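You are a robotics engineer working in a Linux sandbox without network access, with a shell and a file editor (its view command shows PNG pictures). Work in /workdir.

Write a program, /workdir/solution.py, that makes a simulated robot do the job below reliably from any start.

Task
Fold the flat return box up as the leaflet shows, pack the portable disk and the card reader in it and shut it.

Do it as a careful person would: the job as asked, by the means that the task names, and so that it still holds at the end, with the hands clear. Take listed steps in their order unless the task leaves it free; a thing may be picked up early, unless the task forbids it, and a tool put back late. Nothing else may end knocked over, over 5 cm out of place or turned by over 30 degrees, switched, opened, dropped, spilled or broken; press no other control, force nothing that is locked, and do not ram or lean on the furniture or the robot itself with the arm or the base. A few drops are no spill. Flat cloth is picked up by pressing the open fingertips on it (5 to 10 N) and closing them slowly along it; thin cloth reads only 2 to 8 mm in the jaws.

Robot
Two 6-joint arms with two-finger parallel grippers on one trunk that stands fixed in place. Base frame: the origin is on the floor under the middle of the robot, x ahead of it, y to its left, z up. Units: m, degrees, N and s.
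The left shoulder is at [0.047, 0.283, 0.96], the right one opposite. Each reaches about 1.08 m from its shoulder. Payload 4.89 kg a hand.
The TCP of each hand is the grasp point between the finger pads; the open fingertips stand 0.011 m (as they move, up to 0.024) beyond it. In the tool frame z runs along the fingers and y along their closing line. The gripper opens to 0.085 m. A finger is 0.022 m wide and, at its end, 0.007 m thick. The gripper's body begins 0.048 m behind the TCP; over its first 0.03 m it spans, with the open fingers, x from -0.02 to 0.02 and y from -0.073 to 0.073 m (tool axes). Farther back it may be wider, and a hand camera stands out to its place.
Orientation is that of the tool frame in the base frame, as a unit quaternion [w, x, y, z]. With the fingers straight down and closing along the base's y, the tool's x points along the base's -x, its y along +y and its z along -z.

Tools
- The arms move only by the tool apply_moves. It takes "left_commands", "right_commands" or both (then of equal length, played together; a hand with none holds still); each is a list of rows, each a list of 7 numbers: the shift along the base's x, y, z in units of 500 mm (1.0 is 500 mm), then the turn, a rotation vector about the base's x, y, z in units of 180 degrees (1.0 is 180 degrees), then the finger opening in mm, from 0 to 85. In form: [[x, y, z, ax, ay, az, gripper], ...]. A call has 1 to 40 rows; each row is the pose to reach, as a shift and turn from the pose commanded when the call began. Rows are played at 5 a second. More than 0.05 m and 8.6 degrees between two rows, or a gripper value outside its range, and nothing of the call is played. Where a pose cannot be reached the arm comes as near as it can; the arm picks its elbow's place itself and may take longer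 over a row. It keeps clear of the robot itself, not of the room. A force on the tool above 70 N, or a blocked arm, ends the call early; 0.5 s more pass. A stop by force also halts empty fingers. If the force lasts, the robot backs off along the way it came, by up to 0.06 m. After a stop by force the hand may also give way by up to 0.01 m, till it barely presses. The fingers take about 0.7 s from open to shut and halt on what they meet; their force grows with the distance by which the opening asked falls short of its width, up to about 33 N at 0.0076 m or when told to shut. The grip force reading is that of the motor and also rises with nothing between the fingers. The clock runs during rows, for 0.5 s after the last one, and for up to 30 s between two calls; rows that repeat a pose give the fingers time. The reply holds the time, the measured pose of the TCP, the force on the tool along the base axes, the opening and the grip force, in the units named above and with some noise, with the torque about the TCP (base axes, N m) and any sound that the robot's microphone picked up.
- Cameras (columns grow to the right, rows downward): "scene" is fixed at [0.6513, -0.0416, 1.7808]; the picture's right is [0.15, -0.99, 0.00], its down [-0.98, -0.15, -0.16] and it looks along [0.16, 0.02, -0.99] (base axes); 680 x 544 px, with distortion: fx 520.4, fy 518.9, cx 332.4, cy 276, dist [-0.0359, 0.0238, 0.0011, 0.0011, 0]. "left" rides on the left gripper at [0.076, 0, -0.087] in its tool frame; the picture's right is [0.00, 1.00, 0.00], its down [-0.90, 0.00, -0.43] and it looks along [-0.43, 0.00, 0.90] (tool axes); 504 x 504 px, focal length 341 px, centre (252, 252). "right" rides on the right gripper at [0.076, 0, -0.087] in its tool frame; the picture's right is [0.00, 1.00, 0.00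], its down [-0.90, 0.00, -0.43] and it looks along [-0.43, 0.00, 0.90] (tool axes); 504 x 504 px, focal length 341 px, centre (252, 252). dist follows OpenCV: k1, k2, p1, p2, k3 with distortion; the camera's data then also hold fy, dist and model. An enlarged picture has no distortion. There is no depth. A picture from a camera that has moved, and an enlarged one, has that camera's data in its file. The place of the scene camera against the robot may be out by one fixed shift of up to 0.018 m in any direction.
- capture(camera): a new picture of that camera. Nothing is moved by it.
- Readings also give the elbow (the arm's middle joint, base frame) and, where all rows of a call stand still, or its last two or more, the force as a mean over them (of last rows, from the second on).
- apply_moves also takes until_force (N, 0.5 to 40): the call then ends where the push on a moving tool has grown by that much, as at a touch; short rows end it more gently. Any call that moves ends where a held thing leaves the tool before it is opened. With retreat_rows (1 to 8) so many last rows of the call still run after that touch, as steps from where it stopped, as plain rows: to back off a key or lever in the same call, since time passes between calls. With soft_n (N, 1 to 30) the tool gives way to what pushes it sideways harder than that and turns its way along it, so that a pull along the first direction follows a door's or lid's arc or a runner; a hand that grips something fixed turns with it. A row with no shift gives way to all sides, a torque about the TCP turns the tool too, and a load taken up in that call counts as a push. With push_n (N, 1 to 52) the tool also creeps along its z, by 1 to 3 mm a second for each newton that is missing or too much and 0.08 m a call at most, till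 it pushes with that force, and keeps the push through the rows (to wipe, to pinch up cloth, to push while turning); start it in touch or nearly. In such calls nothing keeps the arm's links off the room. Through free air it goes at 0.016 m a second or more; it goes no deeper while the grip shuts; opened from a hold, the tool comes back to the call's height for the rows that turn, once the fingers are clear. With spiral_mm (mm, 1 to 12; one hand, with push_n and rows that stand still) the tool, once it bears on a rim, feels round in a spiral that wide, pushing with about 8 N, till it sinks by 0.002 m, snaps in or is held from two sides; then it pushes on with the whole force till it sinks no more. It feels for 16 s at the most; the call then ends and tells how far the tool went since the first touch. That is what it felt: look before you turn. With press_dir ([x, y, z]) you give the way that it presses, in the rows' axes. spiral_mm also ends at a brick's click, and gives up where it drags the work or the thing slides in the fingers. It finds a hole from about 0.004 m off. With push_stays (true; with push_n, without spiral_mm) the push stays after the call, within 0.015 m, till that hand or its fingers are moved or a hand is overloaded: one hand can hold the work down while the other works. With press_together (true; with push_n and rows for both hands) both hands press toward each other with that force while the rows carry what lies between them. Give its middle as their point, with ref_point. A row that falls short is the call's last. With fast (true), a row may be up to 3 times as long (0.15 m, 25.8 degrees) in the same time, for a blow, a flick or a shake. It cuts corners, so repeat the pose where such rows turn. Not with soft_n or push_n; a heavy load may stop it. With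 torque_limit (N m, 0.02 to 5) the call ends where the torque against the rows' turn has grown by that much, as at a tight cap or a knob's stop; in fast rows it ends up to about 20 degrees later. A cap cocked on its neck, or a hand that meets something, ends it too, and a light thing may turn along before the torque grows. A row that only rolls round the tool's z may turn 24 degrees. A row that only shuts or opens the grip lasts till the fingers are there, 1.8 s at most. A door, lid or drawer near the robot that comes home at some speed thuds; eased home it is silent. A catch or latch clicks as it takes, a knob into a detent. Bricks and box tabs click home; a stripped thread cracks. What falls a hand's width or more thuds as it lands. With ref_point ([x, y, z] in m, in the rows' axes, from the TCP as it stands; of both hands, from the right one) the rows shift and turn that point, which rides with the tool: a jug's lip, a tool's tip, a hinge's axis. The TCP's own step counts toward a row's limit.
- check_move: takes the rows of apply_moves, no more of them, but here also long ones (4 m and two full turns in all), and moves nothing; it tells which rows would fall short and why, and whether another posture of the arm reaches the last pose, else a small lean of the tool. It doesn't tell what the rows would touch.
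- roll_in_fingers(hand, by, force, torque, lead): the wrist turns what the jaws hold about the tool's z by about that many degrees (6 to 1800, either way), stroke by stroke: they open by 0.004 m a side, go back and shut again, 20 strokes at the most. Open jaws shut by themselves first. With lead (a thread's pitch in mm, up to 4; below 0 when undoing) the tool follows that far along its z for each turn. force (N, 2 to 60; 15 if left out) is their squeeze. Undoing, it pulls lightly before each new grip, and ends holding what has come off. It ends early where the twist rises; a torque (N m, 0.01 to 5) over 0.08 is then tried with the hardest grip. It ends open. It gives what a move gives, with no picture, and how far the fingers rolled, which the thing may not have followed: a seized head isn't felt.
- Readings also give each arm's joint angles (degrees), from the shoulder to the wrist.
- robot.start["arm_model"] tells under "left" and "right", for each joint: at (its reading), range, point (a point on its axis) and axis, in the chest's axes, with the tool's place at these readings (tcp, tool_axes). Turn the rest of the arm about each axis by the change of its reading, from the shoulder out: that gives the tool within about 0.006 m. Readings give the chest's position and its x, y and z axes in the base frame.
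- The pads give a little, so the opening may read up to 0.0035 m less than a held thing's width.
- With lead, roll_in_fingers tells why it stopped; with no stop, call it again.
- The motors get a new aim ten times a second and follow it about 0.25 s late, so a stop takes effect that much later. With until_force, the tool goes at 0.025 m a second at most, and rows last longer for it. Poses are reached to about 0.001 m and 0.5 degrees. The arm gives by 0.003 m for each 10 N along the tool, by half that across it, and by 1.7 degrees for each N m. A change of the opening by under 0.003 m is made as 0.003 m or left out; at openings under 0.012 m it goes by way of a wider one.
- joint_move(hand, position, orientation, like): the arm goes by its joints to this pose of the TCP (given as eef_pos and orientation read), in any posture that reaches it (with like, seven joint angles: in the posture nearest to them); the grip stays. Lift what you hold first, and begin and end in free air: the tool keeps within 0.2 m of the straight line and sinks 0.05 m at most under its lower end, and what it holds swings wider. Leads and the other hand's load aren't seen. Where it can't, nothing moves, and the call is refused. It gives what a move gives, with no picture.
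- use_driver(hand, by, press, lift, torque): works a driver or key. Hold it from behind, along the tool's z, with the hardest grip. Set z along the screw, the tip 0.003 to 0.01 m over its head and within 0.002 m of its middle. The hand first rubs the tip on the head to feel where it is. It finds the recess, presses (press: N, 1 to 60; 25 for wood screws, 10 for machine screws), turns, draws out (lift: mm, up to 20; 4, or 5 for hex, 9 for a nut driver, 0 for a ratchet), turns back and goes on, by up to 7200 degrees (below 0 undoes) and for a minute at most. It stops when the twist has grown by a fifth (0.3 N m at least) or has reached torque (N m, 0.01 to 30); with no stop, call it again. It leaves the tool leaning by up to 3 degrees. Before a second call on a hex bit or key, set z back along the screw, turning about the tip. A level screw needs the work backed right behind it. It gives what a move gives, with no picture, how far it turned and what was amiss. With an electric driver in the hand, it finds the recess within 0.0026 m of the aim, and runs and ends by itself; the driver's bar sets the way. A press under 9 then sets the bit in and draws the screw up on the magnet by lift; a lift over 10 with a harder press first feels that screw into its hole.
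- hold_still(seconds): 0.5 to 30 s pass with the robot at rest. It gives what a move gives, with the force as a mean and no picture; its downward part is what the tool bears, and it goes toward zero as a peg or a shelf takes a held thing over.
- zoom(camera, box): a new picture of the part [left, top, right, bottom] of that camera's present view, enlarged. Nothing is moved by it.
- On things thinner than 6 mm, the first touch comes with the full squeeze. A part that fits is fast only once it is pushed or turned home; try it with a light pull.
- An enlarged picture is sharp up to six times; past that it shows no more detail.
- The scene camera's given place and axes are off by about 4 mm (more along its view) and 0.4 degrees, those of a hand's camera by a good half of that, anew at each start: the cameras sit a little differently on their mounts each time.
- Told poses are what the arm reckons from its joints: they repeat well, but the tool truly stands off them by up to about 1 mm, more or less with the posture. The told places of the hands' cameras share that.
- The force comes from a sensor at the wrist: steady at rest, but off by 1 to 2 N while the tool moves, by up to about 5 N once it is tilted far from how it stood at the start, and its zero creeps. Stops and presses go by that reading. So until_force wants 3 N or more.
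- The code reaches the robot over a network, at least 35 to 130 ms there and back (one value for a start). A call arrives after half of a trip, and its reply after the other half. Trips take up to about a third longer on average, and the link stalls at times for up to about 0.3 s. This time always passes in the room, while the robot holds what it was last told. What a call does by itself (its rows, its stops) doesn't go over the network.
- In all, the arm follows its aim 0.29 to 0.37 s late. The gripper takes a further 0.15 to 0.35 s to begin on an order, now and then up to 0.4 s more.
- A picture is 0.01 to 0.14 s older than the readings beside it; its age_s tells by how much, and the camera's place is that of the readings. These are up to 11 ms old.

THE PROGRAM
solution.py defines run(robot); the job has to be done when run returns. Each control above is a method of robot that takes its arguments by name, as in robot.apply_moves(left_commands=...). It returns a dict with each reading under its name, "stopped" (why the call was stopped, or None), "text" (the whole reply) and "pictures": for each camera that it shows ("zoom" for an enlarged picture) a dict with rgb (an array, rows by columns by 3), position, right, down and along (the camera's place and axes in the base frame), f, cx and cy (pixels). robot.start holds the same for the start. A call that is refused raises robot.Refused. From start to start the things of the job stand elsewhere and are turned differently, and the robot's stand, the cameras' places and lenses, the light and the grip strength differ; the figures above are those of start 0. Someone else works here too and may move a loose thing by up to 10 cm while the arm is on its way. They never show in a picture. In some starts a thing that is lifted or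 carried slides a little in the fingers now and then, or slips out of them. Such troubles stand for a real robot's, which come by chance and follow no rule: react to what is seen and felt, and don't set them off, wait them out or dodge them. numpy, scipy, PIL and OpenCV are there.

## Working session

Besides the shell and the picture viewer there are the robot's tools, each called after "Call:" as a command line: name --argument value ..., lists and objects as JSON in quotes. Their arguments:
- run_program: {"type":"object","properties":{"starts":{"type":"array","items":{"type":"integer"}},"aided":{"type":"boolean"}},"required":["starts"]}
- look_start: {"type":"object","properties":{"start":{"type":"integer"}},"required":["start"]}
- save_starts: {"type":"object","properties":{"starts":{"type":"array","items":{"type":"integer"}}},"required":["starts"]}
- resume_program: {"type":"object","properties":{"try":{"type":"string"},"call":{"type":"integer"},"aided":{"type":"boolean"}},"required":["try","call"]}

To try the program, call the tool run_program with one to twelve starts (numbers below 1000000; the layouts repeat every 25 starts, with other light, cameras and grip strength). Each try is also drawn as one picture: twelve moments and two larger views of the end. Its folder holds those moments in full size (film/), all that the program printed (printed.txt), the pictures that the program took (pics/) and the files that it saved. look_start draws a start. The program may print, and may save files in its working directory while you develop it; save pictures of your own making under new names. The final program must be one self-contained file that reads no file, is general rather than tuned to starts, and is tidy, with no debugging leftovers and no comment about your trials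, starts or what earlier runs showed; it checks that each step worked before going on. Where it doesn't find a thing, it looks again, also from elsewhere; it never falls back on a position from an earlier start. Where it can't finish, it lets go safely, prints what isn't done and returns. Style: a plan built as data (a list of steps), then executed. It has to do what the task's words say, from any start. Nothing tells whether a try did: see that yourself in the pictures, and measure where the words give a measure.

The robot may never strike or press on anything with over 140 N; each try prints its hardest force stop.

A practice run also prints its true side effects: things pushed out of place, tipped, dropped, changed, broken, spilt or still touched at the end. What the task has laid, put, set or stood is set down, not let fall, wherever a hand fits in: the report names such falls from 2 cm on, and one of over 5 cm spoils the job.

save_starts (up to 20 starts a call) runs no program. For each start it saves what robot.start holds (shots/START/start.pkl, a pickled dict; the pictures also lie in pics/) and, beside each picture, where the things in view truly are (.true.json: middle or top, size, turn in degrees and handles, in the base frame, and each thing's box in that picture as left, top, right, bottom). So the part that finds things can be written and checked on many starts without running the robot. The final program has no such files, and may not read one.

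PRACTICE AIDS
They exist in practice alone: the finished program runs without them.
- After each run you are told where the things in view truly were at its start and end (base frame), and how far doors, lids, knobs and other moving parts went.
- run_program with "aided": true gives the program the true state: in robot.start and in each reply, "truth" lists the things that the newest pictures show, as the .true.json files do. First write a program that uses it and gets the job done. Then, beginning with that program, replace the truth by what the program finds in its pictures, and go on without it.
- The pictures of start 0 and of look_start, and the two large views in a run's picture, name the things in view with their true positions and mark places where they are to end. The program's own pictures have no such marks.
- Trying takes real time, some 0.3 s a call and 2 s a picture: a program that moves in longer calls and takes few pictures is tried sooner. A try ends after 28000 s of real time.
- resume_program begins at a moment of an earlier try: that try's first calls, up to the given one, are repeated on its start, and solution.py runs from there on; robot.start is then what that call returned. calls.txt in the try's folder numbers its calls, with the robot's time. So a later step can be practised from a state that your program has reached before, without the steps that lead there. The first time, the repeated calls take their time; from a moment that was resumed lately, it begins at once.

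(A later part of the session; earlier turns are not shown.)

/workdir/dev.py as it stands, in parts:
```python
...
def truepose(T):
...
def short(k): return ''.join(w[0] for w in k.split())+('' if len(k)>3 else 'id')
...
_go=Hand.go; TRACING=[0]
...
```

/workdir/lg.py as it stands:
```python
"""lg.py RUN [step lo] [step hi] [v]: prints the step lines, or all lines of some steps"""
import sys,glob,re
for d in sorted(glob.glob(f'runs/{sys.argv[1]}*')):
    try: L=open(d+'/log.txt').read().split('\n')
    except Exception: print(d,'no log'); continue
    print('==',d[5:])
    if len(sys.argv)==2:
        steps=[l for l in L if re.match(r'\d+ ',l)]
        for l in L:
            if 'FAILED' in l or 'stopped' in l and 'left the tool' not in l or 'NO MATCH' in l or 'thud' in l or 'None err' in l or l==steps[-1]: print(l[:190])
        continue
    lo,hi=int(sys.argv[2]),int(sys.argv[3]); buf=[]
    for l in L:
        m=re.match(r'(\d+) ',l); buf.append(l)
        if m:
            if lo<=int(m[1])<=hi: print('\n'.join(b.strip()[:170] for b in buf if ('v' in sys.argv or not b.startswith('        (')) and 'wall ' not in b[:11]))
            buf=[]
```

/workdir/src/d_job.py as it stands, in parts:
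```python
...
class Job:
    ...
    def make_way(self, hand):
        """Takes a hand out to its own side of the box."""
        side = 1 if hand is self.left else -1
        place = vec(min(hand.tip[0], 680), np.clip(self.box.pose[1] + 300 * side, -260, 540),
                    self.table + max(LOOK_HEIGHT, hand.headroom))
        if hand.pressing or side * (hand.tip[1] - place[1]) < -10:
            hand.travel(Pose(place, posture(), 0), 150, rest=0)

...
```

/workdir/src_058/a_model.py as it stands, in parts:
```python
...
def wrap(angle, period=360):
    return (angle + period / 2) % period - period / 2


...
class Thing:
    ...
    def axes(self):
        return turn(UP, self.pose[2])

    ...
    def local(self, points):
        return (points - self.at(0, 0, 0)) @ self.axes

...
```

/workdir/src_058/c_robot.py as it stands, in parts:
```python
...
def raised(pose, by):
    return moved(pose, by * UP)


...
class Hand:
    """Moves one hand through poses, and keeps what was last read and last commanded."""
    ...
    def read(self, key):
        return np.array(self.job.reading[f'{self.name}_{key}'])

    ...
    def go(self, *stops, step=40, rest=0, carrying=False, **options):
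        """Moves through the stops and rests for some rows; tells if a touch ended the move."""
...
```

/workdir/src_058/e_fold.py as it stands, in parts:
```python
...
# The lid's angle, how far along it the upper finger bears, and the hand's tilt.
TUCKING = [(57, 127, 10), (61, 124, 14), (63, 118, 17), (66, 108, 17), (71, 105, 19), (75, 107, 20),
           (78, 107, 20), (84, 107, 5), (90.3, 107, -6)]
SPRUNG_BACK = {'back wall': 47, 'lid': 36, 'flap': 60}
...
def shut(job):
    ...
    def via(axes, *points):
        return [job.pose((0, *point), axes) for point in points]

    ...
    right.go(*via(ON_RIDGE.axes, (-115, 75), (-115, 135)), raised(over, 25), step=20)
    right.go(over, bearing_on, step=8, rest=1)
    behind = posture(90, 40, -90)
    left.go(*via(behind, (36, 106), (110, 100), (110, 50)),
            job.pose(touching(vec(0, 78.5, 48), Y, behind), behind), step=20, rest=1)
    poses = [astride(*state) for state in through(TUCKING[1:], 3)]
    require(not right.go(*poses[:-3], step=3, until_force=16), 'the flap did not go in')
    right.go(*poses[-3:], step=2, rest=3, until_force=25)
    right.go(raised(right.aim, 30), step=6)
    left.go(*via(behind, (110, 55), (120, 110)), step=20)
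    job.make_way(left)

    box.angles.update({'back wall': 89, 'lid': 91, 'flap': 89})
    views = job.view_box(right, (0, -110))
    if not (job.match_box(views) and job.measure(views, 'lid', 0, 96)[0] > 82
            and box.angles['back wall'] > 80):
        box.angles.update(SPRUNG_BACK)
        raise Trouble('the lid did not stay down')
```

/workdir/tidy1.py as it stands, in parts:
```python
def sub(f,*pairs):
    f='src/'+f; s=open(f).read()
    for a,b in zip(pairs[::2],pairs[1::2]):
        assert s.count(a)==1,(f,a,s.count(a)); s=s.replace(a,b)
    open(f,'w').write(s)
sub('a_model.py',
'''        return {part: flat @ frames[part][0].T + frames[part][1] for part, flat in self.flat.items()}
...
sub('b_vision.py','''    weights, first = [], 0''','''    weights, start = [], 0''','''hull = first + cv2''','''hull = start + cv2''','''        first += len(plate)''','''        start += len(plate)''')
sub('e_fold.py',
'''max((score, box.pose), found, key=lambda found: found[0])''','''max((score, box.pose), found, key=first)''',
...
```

View /workdir/runs/058_start1012/film.png

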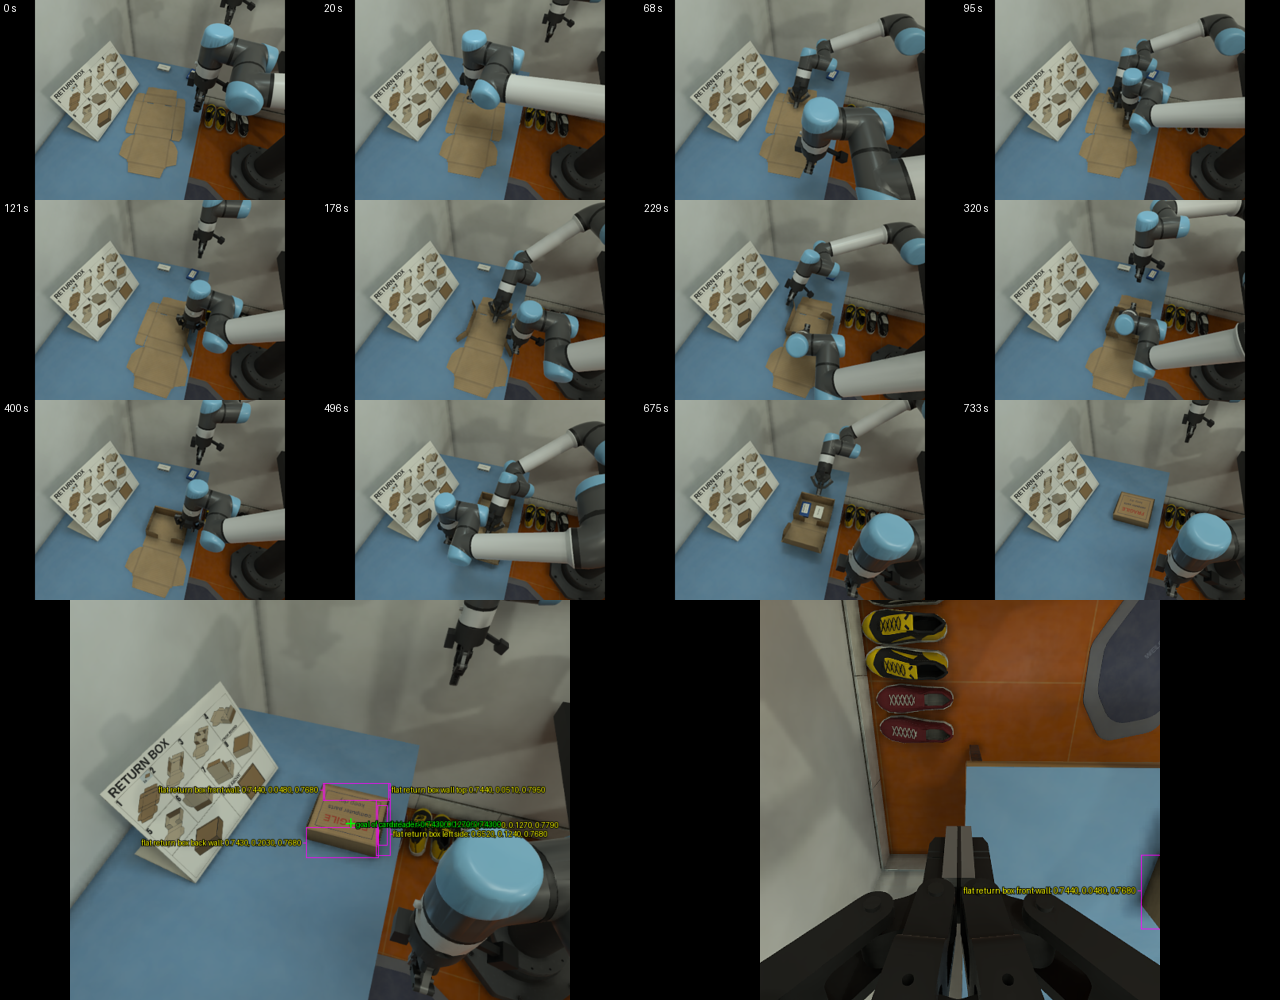

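```bash
cd /workdir; python3 lg.py 057_start32 18 18 v | cut -c1-170; for d in runs/05[4-7]_* runs/05[23]_*; do [ -f $d/log.txt ] && { echo -n "${d:5} "; grep -E "shut r" $d/log.txt | tail -3 | head -2 | sed 's/.*shut r//; s/gap [0-9.]*//' | tr -d '\n'; grep "^18 " $d/log.txt | tail -1 | grep -oE "err \[[^]]*\]|bw [0-9]+| lid [0-9]+| lf [0-9]+" | tr '\n' ' '; echo; }; done | grep "F \["
```

```text
== 057_start32
(288) travel r [  0.7 -64.9 126.9] F [-0.6 -0.8  1.6] gap 0.0
(289) touch r [  0.7 -64.8  66.9] F [-0.5 -0.5  2.4] gap 0.0
(290) press r [  0.9 -64.1  63.7] F [-6.3 -1.1 27.8] gap 0.0
(291) travel l [  0.2  90.2 229.9] F [-0.6  0.2  0.3] gap 0.0
[292] match l bw 23 f 61 lw 87 lid 3 rw 85 [769.3 122.4  -0.7] err [ 2.1  1.2 -0. ] | bw 26 fw 90 iw 93 lbe 88 lfe 90 llw 87 ls 90 lf 61 rbe 88 rlw 86 rs 89 wt 86
(293) travel l [  0.8 335.3  44.6] F [-1.2 -0.4 -0.9] gap 0.0
(294) shut l [  0.4 147.3 157. ] F [-1.5  0.8 -1.3] gap 0.0
(295) shut l [ 0.6 23.2 91.8] F [-1.9  1.8 -0.9] gap 0.0
(296) ease_off r [ -5.3 -65.4  70.8] F [-0.7 -0.7  1.9] gap 0.0
(297) shut r [  0.3 -48.6 144.6] F [0.7 0.  0.3] gap 40.0
(298) shut r [ -0.1 -50.7 110.2] F [-0.2  0.3  1.4] gap 40.0
(299) shut l [ 0.9 87.6 40.2] F [-1.6 -0.5 -2.8] gap 0.0
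(300) shut r [  0.7 -50.1  64.8] F [0.7 0.1 2.2] gap 40.0
(301) shut r [  0.5 -50.8  56.3] F [1.  0.  1.4] gap 40.0
(302) shut r [  0.7 -50.6  86.5] F [ 0.7  0.4 -0.2] gap 40.0
(303) shut l [  0.4 119.8 109.4] F [-2.5 -0.1 -2.8] gap 0.0
(304) travel l [-92.7 299.8 230.4] F [-0.6  0.5 -0.2] gap 0.0
(305) travel r [  -0.6 -110.1  189.6] F [0.6 0.2 0.1] gap 0.0
[306] match r bw 87 f 89 lw 87 lid 90 rw 85 [768.7 121.1  -0.8] err [ 0.9 -0.1 -0.1] | bw 88 fw 90 iw 93 lfe 90 llw 88 ls 90 lid 93 lf 87 rbe 90 rlw 88 rs 89 wt 86
lid 86..94
18 shut the box [306] 768s room 43 err [ 0.9 -0.1 -0.1] | bw 88 fw 90 iw 93 lfe 90 llw 88 ls 90 lid 93 lf 87 rbe 90 rlw 88 rs 89 wt 86
054_start25  [  0.4 -49.9  64.5] F [0.8 0.1 1.3]  [  0.7 -51.1  56.9] F [-0.7  0.2  1.1] err [ 0.3 -0.2  0.1] bw 90  lid 90  lf 90 
054_start27  [  0.6 -49.8  65. ] F [ 0.  -0.2  0.5]  [  0.5 -50.8  56.7] F [ 0.3 -0.   1.2] err [-0.6  0.2  0. ] bw 89  lid 91  lf 89 
054_start39  [  0.2 -49.8  64.9] F [-1.1  0.3  1.5]  [  0.4 -51.   57.1] F [-1.   0.7  1.6] err [-0.3  0.6 -0.1] bw 90  lid 90  lf 90 
054_start4  [  0.6 -50.2  64.5] F [ 0.5 -0.2  1.2]  [  0.2 -50.6  56.8] F [-0.1 -0.8  1.3] err [ 0.8 -0.2 -0.1] bw 88  lid 92  lf 88 
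054_start42  [  0.4 -50.   64.5] F [-0.5  1.2  2.4]  [  0.5 -50.5  57. ] F [0.3 0.5 0.8] err [ 0.8 -0.6 -0. ] bw 89  lid 91  lf 89 
054_start44  [  0.4 -49.9  64.4] F [ 0.2 -1.   1.5]  [  0.6 -50.7  57.1] F [0.6 0.1 1.7] err [-0.1  0.5  0.1] bw 89  lid 91  lf 89 
054_start46  [  0.5 -48.9  64.7] F [0.4 0.1 1.4]  [  0.2 -50.3  56.6] F [-0.3  0.2  0.6] err [-0.7  0.6  0.2] bw 90  lid 90  lf 90 
054_start47  [  0.2 -49.9  65. ] F [ 0.6 -0.5  2.2]  [ -0.1 -51.   56.6] F [ 0.4 -0.6  2.2] err [-1.   1.1  0.3] bw 88  lid 92  lf 88 
056_start29  [  0.5 -49.3  64.4] F [-0.5 -0.4  1. ]  [  0.3 -50.4  56.5] F [-0.2 -0.7  1.4] err [0.1 0.6 0.1] bw 88  lid 92  lf 88 
056_start41  [  0.2 -50.   64.4] F [0.  0.  1.8]  [  0.1 -50.9  56.3] F [0.9 1.  1.9] err [-0.8  0.5 -0.2] bw 90  lid 90  lf 91 
057_start26  [  0.3 -49.7  65.4] F [0.9 0.7 0.2]  [ -0.6 -50.5  56.8] F [0.3 0.8 0.8] err [-1.4  0.7  0.4] bw 90  lid 90  lf 90 
057_start32  [  0.7 -50.1  64.8] F [0.7 0.1 2.2]  [  0.5 -50.8  56.3] F [1.  0.  1.4] err [ 0.9 -0.1 -0.1] bw 88  lid 93  lf 87 
057_start33  [  0.8 -50.2  64.1] F [-0.6  0.1  0.5]  [  0.7 -50.2  56.7] F [-0.5  0.3  1.5] err [-2.7  0.6  0.2] bw 90  lid 90  lf 91 
057_start55  [ -0.3 -49.3  63.4] F [ 0.5 -1.1  1.3]  [  0.  -51.1  56. ] F [ 0.1 -1.2  1.2] err [-1.   0.6 -0.1] bw 89  lid 91  lf 89 
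057_start56  [  0.8 -49.4  64.9] F [0.8 0.6 1.6]  [  0.8 -51.1  57.4] F [0.8 0.1 1.9] err [-0.6  0.4  0.2] bw 89  lid 90  lf 89 
057_start75  [  0.5 -49.7  64.5] F [-0.6 -0.8  0.8]  [  0.2 -50.8  56.7] F [-0.9 -0.5  1.4] err [ 1.5  1.  -0. ] bw 89  lid 91  lf 89 
```

```bash
cd /workdir && for s in 1016 1008 1015 1012; do echo $s; tail -52 runs/058_start$s/calls.txt | awk '{printf "%s:%.1f%s ", $1, $2-p, ($4=="capture"?"c":""); p=$2}'; echo; done; python3 build.py loud=0 stop=0
```

```text
1016
265:704.3 266:4.5 267:5.7 268:1.2 269:4.6 270:2.4 271:3.9 272:5.3 273:4.9 274:3.8 275:3.4 276:0.1c 277:2.9 278:4.1 279:4.8 280:3.4 281:3.5 282:0.1c 283:4.9 284:4.4 285:5.7 286:1.1 287:4.6 288:2.2 289:3.0 290:5.4 291:5.8 292:3.8 293:3.4 294:0.1c 295:2.9 296:4.0 297:4.8 298:3.4 299:2.6 300:0.1c 301:5.0 302:4.5 303:6.6 304:1.2 305:4.7 306:2.1 307:4.0 308:5.6 309:2.6 310:1.8 311:1.8 312:4.6 313:2.2 314:0.1c 315:2.4 316:3.2 
1008
264:712.2 265:1.0 266:0.1c 267:1.1 268:2.0 269:2.4 270:8.9 271:1.3 272:6.0 273:2.2 274:1.6 275:2.8 276:0.1c 277:3.8 278:4.8 279:3.3 280:2.6 281:0.1c 282:5.0 283:4.4 284:5.6 285:1.2 286:4.6 287:2.2 288:3.9 289:5.4 290:4.9 291:3.8 292:3.4 293:0.1c 294:3.0 295:4.0 296:4.8 297:3.4 298:3.5 299:0.1c 300:4.9 301:4.5 302:5.6 303:1.1 304:4.7 305:2.1 306:4.0 307:5.6 308:2.6 309:1.8 310:1.8 311:4.6 312:2.2 313:0.1c 314:2.4 315:3.3 
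1015
258:641.8 259:0.1c 260:8.7 261:0.1c 262:1.0 263:1.9 264:2.2 265:7.6 266:5.5 267:2.0 268:1.5 269:2.7 270:0.1c 271:4.0 272:4.7 273:3.3 274:4.0 275:0.0c 276:4.9 277:4.3 278:5.6 279:1.1 280:4.6 281:2.1 282:2.9 283:5.4 284:5.5 285:3.8 286:3.3 287:0.1c 288:2.8 289:3.9 290:4.8 291:3.2 292:3.4 293:0.0c 294:4.8 295:4.3 296:5.5 297:1.1 298:4.5 299:2.1 300:3.7 301:5.7 302:2.5 303:1.7 304:1.7 305:4.3 306:2.1 307:0.1c 308:2.2 309:2.9 
1012
226:578.1c 227:9.0 228:0.1c 229:1.0 230:1.9 231:2.4 232:7.4 233:5.9 234:2.2 235:1.6 236:2.8 237:0.1c 238:5.0 239:2.1 240:2.3 241:0.9 242:3.2 243:0.1c 244:5.5 245:0.1c 246:6.3 247:0.2c 248:1.0 249:1.9 250:2.6 251:5.5 252:5.8 253:2.0 254:1.6 255:7.4 256:0.1c 257:4.1 258:4.8 259:3.3 260:4.0 261:0.2c 262:5.0 263:4.4 264:5.6 265:1.1 266:4.6 267:2.1 268:3.8 269:5.9 270:2.6 271:1.7 272:1.7 273:4.6 274:2.1 275:0.2c 276:2.4 277:3.0 
```

Call:
run_program --starts '[1016,1008,1015,1012]' --aided true

```text
start 1016: the program ran to its end; ended at 820 s after 303 calls; force stops 0; side effects: none; picture: runs/059_start1016/film.png
truly, at the start (base frame, m): flat return box middle [0.812, 0.09, 0.741], turned 1.0 degrees; portable disk middle [0.843, -0.249, 0.748], turned -138.0 degrees; flat return box inside top [0.812, 0.091, 0.743], turned 1.0 degrees; card reader middle [1.024, -0.328, 0.748], turned -61.0 degrees; flat return box left side middle [0.693, 0.088, 0.741], turned to 0.0 degrees (shut 90.0, open 0.0); flat return box left back ear middle [0.692, 0.191, 0.741], turned to 0.0 degrees (shut 90.0, open 0.0); flat return box left front ear middle [0.695, -0.014, 0.741], turned to -0.0 degrees (shut 90.0, open 0.0); flat return box left lid wing middle [0.702, 0.293, 0.741], turned to 0.0 degrees (shut 90.0, open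 0.0); flat return box back wall middle [0.81, 0.193, 0.741], turned to -0.0 degrees (shut 90.0, open 0.0)
truly, at the end (base frame, m): flat return box middle [0.769, 0.124, 0.741], turned 0.0 degrees; portable disk middle [0.816, 0.128, 0.751], turned -84.0 degrees; flat return box inside top [0.769, 0.126, 0.743], turned 0.0 degrees; card reader middle [0.745, 0.127, 0.751], turned 90.0 degrees; spindle platter middle [0.828, 0.63, 0.745], turned -90.0 degrees; flat return box left back ear middle [0.707, 0.197, 0.768], turned to 89.5 degrees (shut 90.0, open 0.0); flat return box left front ear middle [0.707, 0.05, 0.768], turned to 89.6 degrees (shut 90.0, open 0.0); flat return box wall top middle [0.77, 0.05, 0.795], turned to 88.3 degrees (shut 90.0, open 0.0); flat return box back wall middle [0.769, 0.201, 0.768], turned to 88.3 degrees (shut 90.0, open 0.0); flat return box front wall middle [0.77, 0.047, 0.768], turned to 89.5 degrees (shut 90.0, open 0.0); flat return box inner wall middle [0.77, 0.054, 0.769], turned to 90.9 degrees (shut 90.0, open 0.0); flat return box lid flap middle [0.77, 0.058, 0.773], turned to 88.6 degrees (shut 90.0, open 0.0); flat return box left lid wing middle [0.682, 0.127, 0.775], turned to 88.0 degrees (shut 90.0, open 0.0)
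truly, parts that move: flat return box left side turns from 90 (shut) to 0 (open) degrees: 0 at the start, 0 to 161.6 on the way, 89.6 at the end; flat return box left back ear turns from 90 (shut) to 0 (open) degrees: 0 at the start, -78.9 to 90.1 on the way, 89.5 at the end; flat return box left front ear turns from 90 (shut) to 0 (open) degrees: -0 at the start, -78.8 to 90.3 on the way, 89.6 at the end; flat return box left lid wing turns from 90 (shut) to 0 (open) degrees: 0 at the start, 0 to 165.1 on the way, 88 at the end; flat return box back wall turns from 90 (shut) to 0 (open) degrees: -0 at the start, -1 to 90.5 on the way, 88.3 at the end; flat return box lid flap turns from 90 (shut) to 0 (open) degrees: 0 at the start, 0 to 129.2 on the way, 88.6 at the end; flat return box lid turns from 90 (shut) to 0 (open) degrees: 0 at the start, -0.2 to 91.3 on the way, 91.3 at the end; flat return box inner wall turns from 90 (shut) to 0 (open) degrees: -0 at the start, -0.2 to 125.3 on the way, 90.9 at the end
Could not shut the box: the flap did not go in.
Done.

start 1008: the program ran to its end; ended at 884 s after 317 calls; force stops 0; side effects: none; picture: runs/059_start1008/film.png
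truly, at the start (base frame, m): flat return box middle [0.81, 0.241, 0.741], turned -148.0 degrees; portable disk middle [0.782, -0.095, 0.748], turned -90.0 degrees; flat return box inside top [0.811, 0.24, 0.743], turned -148.0 degrees; card reader middle [0.915, -0.113, 0.748], turned -31.0 degrees; flat return box right front ear middle [0.656, 0.265, 0.741], turned to -0.0 degrees (shut 90.0, open 0.0); flat return box right side middle [0.71, 0.179, 0.741], turned to -0.0 degrees (shut 90.0, open 0.0); flat return box inner wall middle [0.724, 0.379, 0.741], turned to -0.0 degrees (shut 90.0, open 0.0); flat return box wall top middle [0.739, 0.354, 0.741], turned to -0.0 degrees (shut 90.0, open 0.0); flat return box front wall middle [0.755, 0.329, 0.741], turned to -0.0 degrees (shut 90.0, open 0.0); flat return box right back ear middle [0.765, 0.092, 0.741], turned to 0.0 degrees (shut 90.0, open 0.0)
truly, at the end (base frame, m): flat return box middle [0.768, 0.125, 0.741], turned 1.0 degrees; portable disk middle [0.813, 0.131, 0.751], turned -83.0 degrees; flat return box inside top [0.768, 0.127, 0.743], turned 1.0 degrees; card reader middle [0.742, 0.128, 0.751], turned 90.0 degrees; flat return box left back ear middle [0.705, 0.198, 0.768], turned to 89.5 degrees (shut 90.0, open 0.0); flat return box left front ear middle [0.707, 0.051, 0.768], turned to 89.6 degrees (shut 90.0, open 0.0); flat return box wall top middle [0.769, 0.051, 0.795], turned to 87.7 degrees (shut 90.0, open 0.0); flat return box back wall middle [0.768, 0.203, 0.768], turned to 87.4 degrees (shut 90.0, open 0.0); flat return box front wall middle [0.769, 0.048, 0.768], turned to 89.5 degrees (shut 90.0, open 0.0); flat return box lid flap middle [0.769, 0.06, 0.778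], turned to 89.0 degrees (shut 90.0, open 0.0); flat return box inner wall middle [0.769, 0.055, 0.769], turned to 91.5 degrees (shut 90.0, open 0.0); flat return box left lid wing middle [0.681, 0.127, 0.777], turned to 88.0 degrees (shut 90.0, open 0.0)
truly, parts that move: flat return box right front ear turns from 90 (shut) to 0 (open) degrees: -0 at the start, -77.9 to 90.1 on the way, 89.6 at the end; flat return box right side turns from 90 (shut) to 0 (open) degrees: -0 at the start, -0 to 161.1 on the way, 89.4 at the end; flat return box inner wall turns from 90 (shut) to 0 (open) degrees: -0 at the start, -0.4 to 126.5 on the way, 91.5 at the end; flat return box wall top turns from 90 (shut) to 0 (open) degrees: -0 at the start, -0 to 89.9 on the way, 87.7 at the end; flat return box front wall turns from 90 (shut) to 0 (open) degrees: -0 at the start, -0 to 90.5 on the way, 89.5 at the end; flat return box right back ear turns from 90 (shut) to 0 (open) degrees: 0 at the start, -72.8 to 90.1 on the way, 89.4 at the end; flat return box left front ear turns from 90 (shut) to 0 (open) degrees: -0 at the start, -78.8 to 90.1 on the way, 89.6 at the end; flat return box back wall turns from 90 (shut) to 0 (open) degrees: -0 at the start, -1.1 to 90.5 on the way, 87.4 at the end
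Could not shut the box: the flap did not go in.
Done.

start 1015: the program ran to its end; ended at 692 s after 273 calls; force stops 0; side effects: none; picture: runs/059_start1015/film.png
truly, at the start (base frame, m): flat return box middle [0.75, 0.15, 0.741], turned -6.0 degrees; portable disk middle [0.728, -0.127, 0.748], turned -137.0 degrees; flat return box inside top [0.75, 0.152, 0.743], turned -6.0 degrees; card reader middle [0.963, -0.145, 0.748], turned -138.0 degrees; flat return box left back ear middle [0.643, 0.265, 0.741], turned to 0.0 degrees (shut 90.0, open 0.0); flat return box left side middle [0.632, 0.163, 0.741], turned to 0.0 degrees (shut 90.0, open 0.0); flat return box back wall middle [0.761, 0.253, 0.741], turned to -0.0 degrees (shut 90.0, open 0.0); flat return box left lid wing middle [0.664, 0.365, 0.741], turned to 0.0 degrees (shut 90.0, open 0.0); flat return box lid middle [0.771, 0.351, 0.741], turned to 0.0 degrees (shut 90.0, open 0.0); flat return box left front ear middle [0.622, 0.061, 0.741], turned to -0.0 degrees (shut 90.0, open 0.0); flat return box front wall middle [0.739, 0.048, 0.741], turned to -0.0 degrees (shut 90.0, open 0.0); flat return box right back ear middle [0.878, 0.24, 0.741], turned to 0.0 degrees (shut 90.0, open 0.0); flat return box wall top middle [0.736, 0.018, 0.741], turned to -0.0 degrees (shut 90.0, open 0.0); flat return box right side middle [0.868, 0.138, 0.741], turned to 0.0 degrees (shut 90.0, open 0.0); flat return box lid flap middle [0.78, 0.444, 0.741], turned to 0.0 degrees (shut 90.0, open 0.0); flat return box right lid wing middle [0.878, 0.343, 0.741], turned to 0.0 degrees (shut 90.0, open 0.0)
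truly, at the end (base frame, m): flat return box middle [0.741, 0.125, 0.741], turned 0.0 degrees; portable disk middle [0.789, 0.126, 0.751], turned 96.0 degrees; flat return box inside top [0.741, 0.127, 0.743], turned 0.0 degrees; card reader middle [0.718, 0.126, 0.751], turned -89.0 degrees; laser pickup middle [0.678, 0.75, 0.745], turned -80.0 degrees; flat return box left back ear middle [0.678, 0.198, 0.768], turned to 89.8 degrees (shut 90.0, open 0.0); spindle platter middle [0.778, 0.73, 0.745], turned -90.0 degrees; flat return box left front ear middle [0.679, 0.051, 0.768], turned to 89.6 degrees (shut 90.0, open 0.0); flat return box wall top middle [0.741, 0.051, 0.795], turned to 87.7 degrees (shut 90.0, open 0.0); flat return box back wall middle [0.741, 0.201, 0.768], turned to 90.3 degrees (shut 90.0, open 0.0); flat return box front wall middle [0.741, 0.048, 0.768], turned to 89.5 degrees (shut 90.0, open 0.0); flat return box lid flap middle [0.741, 0.058, 0.773], turned to 90.9 degrees (shut 90.0, open 0.0); flat return box inner wall middle [0.741, 0.055, 0.769], turned to 91.6 degrees (shut 90.0, open 0.0); flat return box left lid wing middle [0.653, 0.126, 0.775], turned to 88.0 degrees (shut 90.0, open 0.0); flat return box left side middle [0.649, 0.125, 0.768], turned to 89.4 degrees (shut 90.0, open 0.0); flat return box right back ear middle [0.803, 0.198, 0.768], turned to 89.8 degrees (shut 90.0, open 0.0)
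truly, parts that move: flat return box left back ear turns from 90 (shut) to 0 (open) degrees: 0 at the start, -78.8 to 90.1 on the way, 89.8 at the end; flat return box left side turns from 90 (shut) to 0 (open) degrees: 0 at the start, 0 to 161.7 on the way, 89.4 at the end; flat return box back wall turns from 90 (shut) to 0 (open) degrees: -0 at the start, -1 to 90.5 on the way, 90.3 at the end; flat return box left lid wing turns from 90 (shut) to 0 (open) degrees: 0 at the start, 0 to 164.4 on the way, 88 at the end; flat return box lid turns from 90 (shut) to 0 (open) degrees: 0 at the start, -0.2 to 89.3 on the way, 89.3 at the end; flat return box left front ear turns from 90 (shut) to 0 (open) degrees: -0 at the start, -78.9 to 90.1 on the way, 89.6 at the end; flat return box front wall turns from 90 (shut) to 0 (open) degrees: -0 at the start, -0 to 90.5 on the way, 89.5 at the end; flat return box right back ear turns from 90 (shut) to 0 (open) degrees: 0 at the start, -78.8 to 90.1 on the way, 89.8 at the end
Done.

start 1012: the program ran to its end; ended at 730 s after 277 calls; force stops 0; side effects: none; picture: runs/059_start1012/film.png
truly, at the start (base frame, m): flat return box middle [0.824, 0.169, 0.741], turned 7.0 degrees; portable disk middle [0.7, -0.188, 0.748], turned 78.0 degrees; flat return box inside top [0.824, 0.171, 0.743], turned 7.0 degrees; card reader middle [0.891, -0.192, 0.748], turned 177.0 degrees; flat return box left back ear middle [0.695, 0.256, 0.741], turned to 0.0 degrees (shut 90.0, open 0.0); flat return box left side middle [0.707, 0.154, 0.741], turned to -0.0 degrees (shut 90.0, open 0.0); flat return box left lid wing middle [0.693, 0.358, 0.741], turned to 0.0 degrees (shut 90.0, open 0.0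); flat return box back wall middle [0.812, 0.271, 0.741], turned to -0.0 degrees (shut 90.0, open 0.0); flat return box left front ear middle [0.72, 0.052, 0.741], turned to -0.0 degrees (shut 90.0, open 0.0); flat return box lid middle [0.799, 0.369, 0.741], turned to 0.0 degrees (shut 90.0, open 0.0); flat return box front wall middle [0.837, 0.066, 0.741], turned to -0.0 degrees (shut 90.0, open 0.0); flat return box wall top middle [0.841, 0.037, 0.741], turned to -0.0 degrees (shut 90.0, open 0.0); flat return box lid flap middle [0.788, 0.461, 0.741], turned to 0.0 degrees (shut 90.0, open 0.0); flat return box right back ear middle [0.929, 0.285, 0.741], turned to 0.0 degrees (shut 90.0, open 0.0); flat return box inner wall middle [0.845, 0.008, 0.741], turned to -0.0 degrees (shut 90.0, open 0.0); flat return box right side middle [0.942, 0.184, 0.741], turned to -0.0 degrees (shut 90.0, open 0.0)
truly, at the end (base frame, m): flat return box middle [0.744, 0.126, 0.741], turned 0.0 degrees; portable disk middle [0.791, 0.129, 0.751], turned -83.0 degrees; flat return box inside top [0.744, 0.127, 0.743], turned 0.0 degrees; card reader middle [0.72, 0.128, 0.751], turned -89.0 degrees; flat return box left back ear middle [0.681, 0.199, 0.768], turned to 89.6 degrees (shut 90.0, open 0.0); flat return box left front ear middle [0.682, 0.052, 0.768], turned to 89.6 degrees (shut 90.0, open 0.0); flat return box wall top middle [0.744, 0.052, 0.795], turned to 87.0 degrees (shut 90.0, open 0.0); flat return box back wall middle [0.744, 0.202, 0.768], turned to 89.5 degrees (shut 90.0, open 0.0); flat return box front wall middle [0.744, 0.049, 0.768], turned to 89.5 degrees (shut 90.0, open 0.0); flat return box inner wall middle [0.744, 0.056, 0.769], turned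 to 92.2 degrees (shut 90.0, open 0.0); flat return box lid flap middle [0.744, 0.06, 0.773], turned to 89.6 degrees (shut 90.0, open 0.0); flat return box left lid wing middle [0.656, 0.127, 0.774], turned to 88.0 degrees (shut 90.0, open 0.0); flat return box left side middle [0.652, 0.125, 0.768], turned to 89.6 degrees (shut 90.0, open 0.0); flat return box right back ear middle [0.806, 0.199, 0.768], turned to 89.6 degrees (shut 90.0, open 0.0)
truly, parts that move: flat return box left back ear turns from 90 (shut) to 0 (open) degrees: 0 at the start, -78.8 to 90.1 on the way, 89.6 at the end; flat return box left side turns from 90 (shut) to 0 (open) degrees: -0 at the start, -0 to 161.7 on the way, 89.6 at the end; flat return box left lid wing turns from 90 (shut) to 0 (open) degrees: 0 at the start, 0 to 165.3 on the way, 88 at the end; flat return box back wall turns from 90 (shut) to 0 (open) degrees: -0 at the start, -1 to 90.5 on the way, 89.5 at the end; flat return box left front ear turns from 90 (shut) to 0 (open) degrees: -0 at the start, -78.9 to 90.2 on the way, 89.6 at the end; flat return box lid turns from 90 (shut) to 0 (open) degrees: 0 at the start, -0.2 to 90.4 on the way, 90.4 at the end; flat return box front wall turns from 90 (shut) to 0 (open) degrees: -0 at the start, -0 to 90.6 on the way, 89.5 at the end; flat return box wall top turns from 90 (shut) to 0 (open) degrees: -0 at the start, -0 to 88.7 on the way, 87 at the end
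Done.
```

```bash
cd /workdir; for s in 1016 1008; do python3 lg.py 059_start$s 18 18 v | cut -c1-170 | grep -v travel; done; grep -h "^17 " runs/059*/log.txt | cut -c1-150; cat rp.py | head -40
```

```text
== 059_start1016
(266) touch r [ -0.2 -65.2  66.8] F [-1.8 -2.1  1.1] gap 0.0
(267) press r [ -0.1 -65.   62.1] F [-7.2 -3.1 26.5] gap 0.0
[269] match l bw 24 f 61 lw 87 lid 2 rw 87 [767.6 123.4  -0. ] err [ 0.  -1.   0.3] | bw 27 fw 90 iw 91 lbe 88 lfe 90 llw 87 ls 90 lf 62 rbe 88 rfe 90 rs 89 wt 88
(271) shut l [  0.1 147.2 158.3] F [-0.2  0.7 -2. ] gap 0.0
(272) shut l [ 0.6 23.4 93. ] F [-1.5  2.6 -0.6] gap 0.0
(273) ease_off r [ -2.1 -64.5  68. ] F [-1.8 -2.6  0. ] gap 0.0
(274) shut r [  0.3 -47.9 145.5] F [-0.8 -0.5  1.1] gap 40.0
(275) shut r [  0.  -50.  110.7] F [-1.8 -0.8  1.6] gap 40.0
(276) shut l [-0.4 87.5 41.3] F [-0.8  0.4 -1.9] gap 0.0
(277) shut r [  0.7 -43.2  79.9] F [ 0.4 -1.9  4.2] gap 40.8 touch
18 shut the box FAILED [277] Trouble('the flap did not go in') line [1182, 24]
[281] match l bw 42 f 59 lw 86 lid 46 rw 82 [768.2 123.4   0. ] err [-0.6 -0.8  0. ] | bw 47 fw 90 iw 91 lbe 88 llw 87 ls 90 lid 39 lf 67 rbe 88 rlw 88 rs 89 wt 88
(284) touch r [  0.3 -65.6  66.9] F [-1.9 -2.6  0.9] gap 0.0
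(285) press r [  0.6 -64.8  62.3] F [-7.8 -3.3 26.1] gap 0.0
[287] match l bw 43 f 57 lw 86 lid 44 rw 82 [768.5 124.    0. ] err [-0.3 -0.1 -0. ] | fw 90 iw 91 lfe 90 llw 87 ls 90 lid 39 lf 67 rbe 88 rfe 91 rlw 88 rs 89 wt 88
(289) shut l [  0.5 146.9 157.9] F [-0.6  0.7 -2.3] gap 0.0
(290) shut l [ 0.7 22.6 92. ] F [ 0.   0.6 -0.8] gap 0.0
(291) ease_off r [ -0.3 -66.5  67. ] F [-1.7 -2.2  0.3] gap 0.0
(292) shut r [  0.2 -48.1 145.8] F [-0.8 -1.7  0.6] gap 40.0
(293) shut r [ -0.4 -49.6 110.4] F [-1.6  0.   1.2] gap 40.0
(294) shut l [ 0.3 87.1 40.6] F [-0.4  1.1 -2.3] gap 0.0
(295) shut r [  0.2 -49.   65.1] F [-0.7 -0.9  1.6] gap 40.0
(296) shut r [  0.4 -49.3  56.4] F [0.3 0.2 1.8] gap 40.0
(297) shut r [  0.7 -50.   86.8] F [-0.1  0.5  0.3] gap 40.0
(298) shut l [  0.2 120.4 109.7] F [-0.7 -0.3 -2.7] gap 0.0
[301] match r bw 88 f 89 lw 86 lid 89 rw 82 [769.1 125.4   0.3] err [-0.3  1.6  0.2] | bw 88 fw 90 iw 91 lfe 90 llw 88 ls 90 lid 91 lf 89 rfe 90 rlw 88 rs 90 wt 88
lid 86..94
18 shut the box [301] 814s room 42 err [-0.3  1.6  0.2] | bw 88 fw 90 iw 91 lfe 90 llw 88 ls 90 lid 91 lf 89 rfe 90 rlw 88 rs 90 wt 88
== 059_start1008
(280) touch r [  0.1 -65.2  66.3] F [ 0.1 -0.3  1.5] gap 0.0
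(281) press r [  0.4 -65.   61.4] F [-6.  -1.7 26.1] gap 0.0
[283] match l bw 24 f 62 lw 88 lid 2 rw 86 [769.2 124.2   0.7] err [ 1.8 -0.8  0.1] | bw 26 fw 90 iw 91 lbe 88 lfe 90 llw 88 ls 90 lf 62 rbe 88 rfe 90 rs 89 wt 88
(285) shut l [ -0.3 147.1 158.2] F [ 1.3  0.1 -1. ] gap 0.0
(286) shut l [ 0.2 22.7 93.5] F [-0.   1.   0.7] gap 0.0
(287) ease_off r [ -5.4 -67.1  67.2] F [-0.4 -0.4  0.8] gap 0.0
(288) shut r [ -0.2 -48.3 145.2] F [ 0.4  0.4 -0.3] gap 40.0
(289) shut r [ -0.5 -50.2 110.1] F [-0.8 -0.3  1.1] gap 40.0
(290) shut l [-0.1 87.  41.8] F [ 0.8 -0.3 -1. ] gap 0.0
(291) shut r [ -0.1 -44.1  78.6] F [1.3 2.6 2.5] gap 40.7 touch
18 shut the box FAILED [291] Trouble('the flap did not go in') line [1182, 24]
[295] match l bw 41 f 62 lw 86 lid 46 rw 83 [769.6 124.5   0.7] err [ 2.  -0.5  0.2] | bw 47 fw 90 iw 91 lbe 88 llw 88 ls 90 lid 40 lf 67 rbe 88 rlw 86 rs 89 wt 88
(298) touch r [ -0.5 -66.1  66.6] F [-0.1 -0.9  1.2] gap 0.0
(299) press r [ -0.2 -65.4  61.7] F [-5.4 -1.7 26. ] gap 0.0
[301] match l bw 43 f 59 lw 86 lid 44 rw 83 [770.2 125.3   0.7] err [2.4 0.4 0. ] | fw 90 iw 91 lfe 90 llw 88 ls 90 lid 40 lf 67 rbe 88 rfe 90 rlw 86 rs 89 wt 88
(303) shut l [  0.2 145.7 157.8] F [ 1.2 -0.8 -0.8] gap 0.0
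(304) shut l [ 0.2 21.7 92. ] F [ 1.5 -0.4  0.3] gap 0.0
(305) ease_off r [ -1.  -66.6  66.9] F [ 0.9 -0.2 -0.5] gap 0.0
(306) shut r [  0.2 -48.6 145.8] F [-1.  -0.4 -1.5] gap 40.0
(307) shut r [  0.1 -50.  110.5] F [-0.8  1.2  0.5] gap 40.0
(308) shut l [ 0.5 86.8 40.7] F [ 0.6  1.5 -1.6] gap 0.0
(309) shut r [ -0.1 -49.7  64.7] F [1.  0.1 0.3] gap 40.0
(310) shut r [ -0.2 -49.9  56.6] F [0.1 0.3 0.6] gap 40.0
(311) shut r [ -0.5 -50.3  86.7] F [ 0.4  0.9 -1. ] gap 40.0
(312) shut l [ -0.1 118.7 109.8] F [ 1.5 -0.8 -1.4] gap 0.0
[315] match r bw 87 f 89 lw 86 lid 90 rw 82 [769.3 124.8   0.9] err [ 0.9 -0.2  0.4] | bw 87 fw 90 iw 92 lfe 90 llw 88 ls 90 lid 90 lf 89 rfe 90 rlw 88 rs 89 wt 88
lid 86..94
18 shut the box [315] 878s room 42 err [ 0.9 -0.2  0.4] | bw 87 fw 90 iw 92 lfe 90 llw 88 ls 90 lid 90 lf 89 rfe 90 rlw 88 rs 89 wt 88
17  the card reader [278] 754s room 190 err [-2.7 -2.4  0.1] | bw 26 fw 90 iw 91 lbe 88 lfe 90 llw 88 ls 90 lf 62 rbe 88 rfe 90 rs 89 wt 88
17  the card reader [256] 663s room 308 err [-0.4 -1.2  0.2] | bw 26 fw 90 iw 92 lbe 88 lfe 90 llw 87 ls 90 lf 62 rbe 88 rs 89 wt 87
17  the card reader [252] 626s room 184 err [-0.3 -0.4  0.5] | bw 26 fw 90 iw 92 lbe 88 lfe 90 llw 86 ls 90 lf 65 rbe 88 rfe 90 rs 89 wt 88
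17  the card reader [264] 690s room 207 err [-1.2 -0.2  0.1] | bw 27 fw 90 iw 91 lbe 88 lfe 90 llw 87 ls 90 lf 62 rbe 88 rfe 90 rs 89 wt 88
"""replay helpers: load(run) -> list of (call, camera, view, truth, job)"""
import pickle,json,types,sys,glob,time
exec(''.join(open(f).read() for f in sorted(glob.glob('src/*.py'))))
from PIL import Image
np.set_printoptions(precision=1,suppress=True,linewidth=200)
_d=open('dev.py').read(); exec(_d[_d.index('PIV='):_d.index('class Spy')]); exec(_d[_d.index('def truepose'):_d.index('def report')])
START=pickle.load(open('shots/0/start.pkl','rb'))
def load(run,calls=None):
    d=glob.glob(f'runs/{run}')[0]
    for n,c,p,t,s in pickle.load(open(d+'/pics.pkl','rb')):
        if calls and n not in calls: continue
        job=Job(types.SimpleNamespace(start=START)); st=pickle.loads(s)
        job.box.pose,job.box.floor,job.box.angles=st.pop('box')
        for k,v in st.pop('items').items(): job.items[k].pose,job.items[k].floor=v
        st.pop('hands'); st.pop('places',0); job.__dict__.update(st)
        p={**p,'rgb':cv2.imdecode(p['rgb'],1)}
        v=View(c,p,job.mounts); v.rgb=p['rgb']
        yield n,c,v,t,job
def draw(v,things=(),mask=None):
    im=v.rgb.copy()
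    if mask is not None: im[mask]=im[mask]//2+(127,0,127)
    for th in things:
        for part,c in th.plates().items():
            cv2.polylines(im,[np.int32(cv2.convexHull(np.float32(v.project(c)))*16)],True,(0,255,0),1,cv2.LINE_AA,4)
    return im
def show(ims,n=3,H=420):
    ims=[cv2.resize(i,(i.shape[1]*H//i.shape[0],H),interpolation=cv2.INTER_AREA) for i in ims]; w=max(i.shape[1] for i in ims)
    W=np.zeros((H*((len(ims)+n-1)//n),w*min(n,len(ims)),3),np.uint8)
    for k,i in enumerate(ims): W[k//n*H:k//n*H+H,k%n*w:k%n*w+i.shape[1]]=i
    Image.fromarray(W).save('v/m.png')
```

```bash
cd /workdir && cat > x3.py <<'E'
_go2=Hand.go
def go2(h,*a,**k):
    if k.get('until_force')==16:
        for p in a:
            r=_go(h,p,step=3,rest=1); j=h.job; T={}
            for c in('right','scene'): j.robot.capture(camera=c); T.update(j.robot.fresh)
            tp=truepose(T); F=j.box.axes.T@h.force
            print(j.robot.n,j.box.local(h.tip),F,f'{h.gap:.1f}',' '.join(f"{short(k)} {t['now']:.1f}" for k,t in sorted(T.items()) if short(k) in('bw','lid','lf','llw','rlw')),'' if tp is None else wrap(tp-j.box.pose))
            if F[2]>14: return True
        return False
    return _go2(h,*a,**k)
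Hand.go=go2
E
python3 build.py from=059_start1016:18 extra=x3.py loud=1 stop=1
```

```text
resume runs/059_start1016 call 264
```

Call:
resume_program --try "059_start1016" --call 264 --aided true

```text
start 1016: the program ran to its end; ended at 754 s after 58 calls; force stops 0; side effects: return box back is still touched; return box lid is still touched; picture: runs/060_start1016/film.png
truly, at the start (base frame, m): flat return box middle [0.812, 0.09, 0.741], turned 1.0 degrees; portable disk middle [0.843, -0.249, 0.748], turned -138.0 degrees; flat return box inside top [0.812, 0.091, 0.743], turned 1.0 degrees; card reader middle [1.024, -0.328, 0.748], turned -61.0 degrees; flat return box left side middle [0.693, 0.088, 0.741], turned to 0.0 degrees (shut 90.0, open 0.0); flat return box left back ear middle [0.692, 0.191, 0.741], turned to 0.0 degrees (shut 90.0, open 0.0); flat return box left front ear middle [0.695, -0.014, 0.741], turned to -0.0 degrees (shut 90.0, open 0.0); flat return box left lid wing middle [0.702, 0.293, 0.741], turned to 0.0 degrees (shut 90.0, open 0.0); flat return box back wall middle [0.81, 0.193, 0.741], turned to -0.0 degrees (shut 90.0, open 0.0)
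truly, at the end (base frame, m): flat return box middle [0.769, 0.124, 0.741], turned 0.0 degrees; portable disk middle [0.815, 0.128, 0.751], turned -84.0 degrees; flat return box inside top [0.769, 0.126, 0.743], turned 0.0 degrees; card reader middle [0.744, 0.127, 0.751], turned 90.0 degrees; flat return box lid flap middle [0.768, 0.061, 0.816], turned to 94.4 degrees (shut 90.0, open 0.0); flat return box back wall middle [0.769, 0.201, 0.768], turned to 89.0 degrees (shut 90.0, open 0.0); flat return box wall top middle [0.768, 0.051, 0.795], turned to 88.4 degrees (shut 90.0, open 0.0); flat return box lid middle [0.769, 0.134, 0.816], turned to 73.4 degrees (shut 90.0, open 0.0); flat return box inner wall middle [0.768, 0.055, 0.769], turned to 90.9 degrees (shut 90.0, open 0.0); flat return box left back ear middle [0.706, 0.198, 0.768], turned to 89.6 degrees (shut 90.0, open 0.0); flat return box front wall middle [0.768, 0.048, 0.768], turned to 89.4 degrees (shut 90.0, open 0.0); flat return box right back ear middle [0.831, 0.198, 0.768], turned to 89.5 degrees (shut 90.0, open 0.0); flat return box left front ear middle [0.706, 0.051, 0.768], turned to 89.6 degrees (shut 90.0, open 0.0); flat return box right lid wing middle [0.856, 0.124, 0.798], turned to 87.8 degrees (shut 90.0, open 0.0); flat return box left lid wing middle [0.681, 0.125, 0.798], turned to 87.8 degrees (shut 90.0, open 0.0); flat return box right side middle [0.86, 0.124, 0.768], turned to 89.1 degrees (shut 90.0, open 0.0)
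truly, parts that move: flat return box left side turns from 90 (shut) to 0 (open) degrees: 0 at the start, 0 to 161.6 on the way, 89.6 at the end; flat return box left back ear turns from 90 (shut) to 0 (open) degrees: 0 at the start, -78.9 to 90.1 on the way, 89.6 at the end; flat return box left front ear turns from 90 (shut) to 0 (open) degrees: -0 at the start, -78.8 to 90.3 on the way, 89.6 at the end; flat return box left lid wing turns from 90 (shut) to 0 (open) degrees: 0 at the start, 0 to 165.1 on the way, 87.8 at the end; flat return box back wall turns from 90 (shut) to 0 (open) degrees: -0 at the start, -1 to 90.5 on the way, 89 at the end; flat return box lid flap turns from 90 (shut) to 0 (open) degrees: 0 at the start, 0 to 129.2 on the way, 94.4 at the end; flat return box lid turns from 90 (shut) to 0 (open) degrees: 0 at the start, -0.2 to 73.4 on the way, 73.4 at the end; flat return box inner wall turns from 90 (shut) to 0 (open) degrees: -0 at the start, -0.2 to 125.3 on the way, 90.9 at the end
280 [  0.2 -49.4 107.7] [-1.2 -1.6  2.1] 40.4 bw 89.6 llw 87.7 lid 61.4 lf 69.7 rlw 87.8 [ 0.9  0.7 -0.4]
283 [  0.5 -48.  105.2] [-1.3 -2.7  2.1] 40.4 bw 89.2 llw 87.7 lid 62.6 lf 73.0 rlw 87.8 [ 0.9  0.7 -0.4]
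286 [  0.6 -46.9 102.7] [-1.2 -2.8  1.7] 40.4 bw 89.0 llw 87.7 lid 63.4 lf 76.9 rlw 87.8 [ 0.9  0.7 -0.4]
289 [  0.5 -45.1  99.4] [-0.9 -3.1  1.8] 40.4 bw 89.0 llw 87.8 lid 64.5 lf 81.8 rlw 87.8 [ 0.9  0.7 -0.4]
292 [  0.5 -42.9  96.7] [-0.4 -2.6  1.5] 40.4 bw 89.0 llw 87.8 lid 65.3 lf 87.5 rlw 87.8 [ 0.9  0.7 -0.3]
295 [  0.3 -40.7  93.5] [-1.5 -3.4  2.5] 40.8 bw 88.6 llw 87.8 lid 66.6 lf 92.8 rlw 87.8 [ 0.9  0.7 -0.3]
298 [  0.3 -41.3  90.1] [-1.1 -4.3  2.9] 40.8 bw 88.6 llw 87.8 lid 68.2 lf 93.3 rlw 87.8 [ 0.9  0.7 -0.3]
301 [  0.5 -41.7  86.9] [-1.8 -4.7  3.2] 40.8 bw 88.5 llw 87.8 lid 69.9 lf 94.1 rlw 87.8 [ 0.9  0.7 -0.3]
304 [  0.6 -41.4  83. ] [-1.9 -4.   2.7] 40.8 bw 88.3 llw 87.8 lid 71.7 lf 95.8 rlw 87.8 [ 0.9  0.7 -0.3]
307 [  0.6 -42.5  80.6] [-2.  -3.5  2.5] 40.8 bw 88.9 llw 87.8 lid 72.5 lf 95.3 rlw 87.8 [ 0.9  0.7 -0.3]
310 [  0.6 -43.3  78.9] [-1.  -1.4  3. ] 40.8 bw 89.1 llw 87.8 lid 73.1 lf 94.9 rlw 87.8 [ 0.9  0.7 -0.3]
313 [  0.6 -43.7  78.6] [-1.   0.8  5.7] 40.8 bw 89.3 llw 87.8 lid 73.0 lf 94.9 rlw 87.8 [ 0.9  0.7 -0.3]
316 [  0.3 -44.   78. ] [-1.4  0.7  9.4] 41.2 bw 89.3 llw 87.8 lid 72.9 lf 94.9 rlw 87.8 [ 0.9  0.7 -0.3]
319 [  0.3 -44.1  77.8] [-1.8  0.9 11.5] 41.6 bw 89.3 llw 87.8 lid 73.0 lf 94.8 rlw 87.8 [ 0.9  0.7 -0.3]
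322 [  0.5 -44.   77.7] [-2.3  1.  14.7] 42.0 bw 89.0 llw 87.8 lid 73.4 lf 94.4 rlw 87.8 [ 0.9  0.7 -0.3]
18 shut the box FAILED [322] Trouble('the flap did not go in') line [1182, 24]
```

```bash
cd /workdir && python3 - <<'E'
exec(open('tidy1.py').read().split("sub('a_model.py'")[0])
sub('e_fold.py','''TUCKING = [(57, 127, 10), (61, 124, 14), (63, 118, 17), (66, 108, 17), (71, 105, 19), (75, 107, 20),
           (78, 107, 20), (84, 107, 5), (90.3, 107, -6)]''','''TUCKING = [(57, 127, 10), (61, 124, 14), (63, 118, 17), (66, 106, 17), (70, 101, 19), (75, 102, 20),
           (78, 105, 20), (84, 107, 5), (90.3, 107, -6)]''',
'''    right.go(raised(right.aim, 30), step=6)
    left.go(*via(behind, (110, 55), (120, 110)), step=20)
    job.make_way(left)
''','''    left.go(*via(behind, (110, 55), (120, 110)), step=20)
    right.go(raised(right.aim, 30), step=6)
    job.make_way(left)
''')
E
cat > x3.py <<'E'
_go2=Hand.go; ON=[0]
def show(h):
    j=h.job; T={}
    for c in('right','scene'): j.robot.capture(camera=c); T.update(j.robot.fresh)
    F=j.box.axes.T@h.force
    print(h.name[0],j.box.local(h.tip),F,f'{h.gap:.1f}',' '.join(f"{short(k)} {t['now']:.1f}" for k,t in sorted(T.items()) if short(k) in('bw','lid','lf')))
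    return F
def go2(h,*a,**k):
    if k.get('until_force')==16 and not FAST:
        ON[0]=1
        for i,p in enumerate(a):
            r=_go(h,p,step=3,rest=1)
            if i>=5 and show(h)[2]>14: return True
        return False
    if k.get('until_force')==16: ON[0]=1
    r=_go2(h,*a,**k)
    if ON[0]: show(h)
    return r
Hand.go=go2
FAST=0
E
python3 build.py from=059_start1016:18 extra=x3.py loud=1 stop=1
```

```text
resume runs/059_start1016 call 264
```

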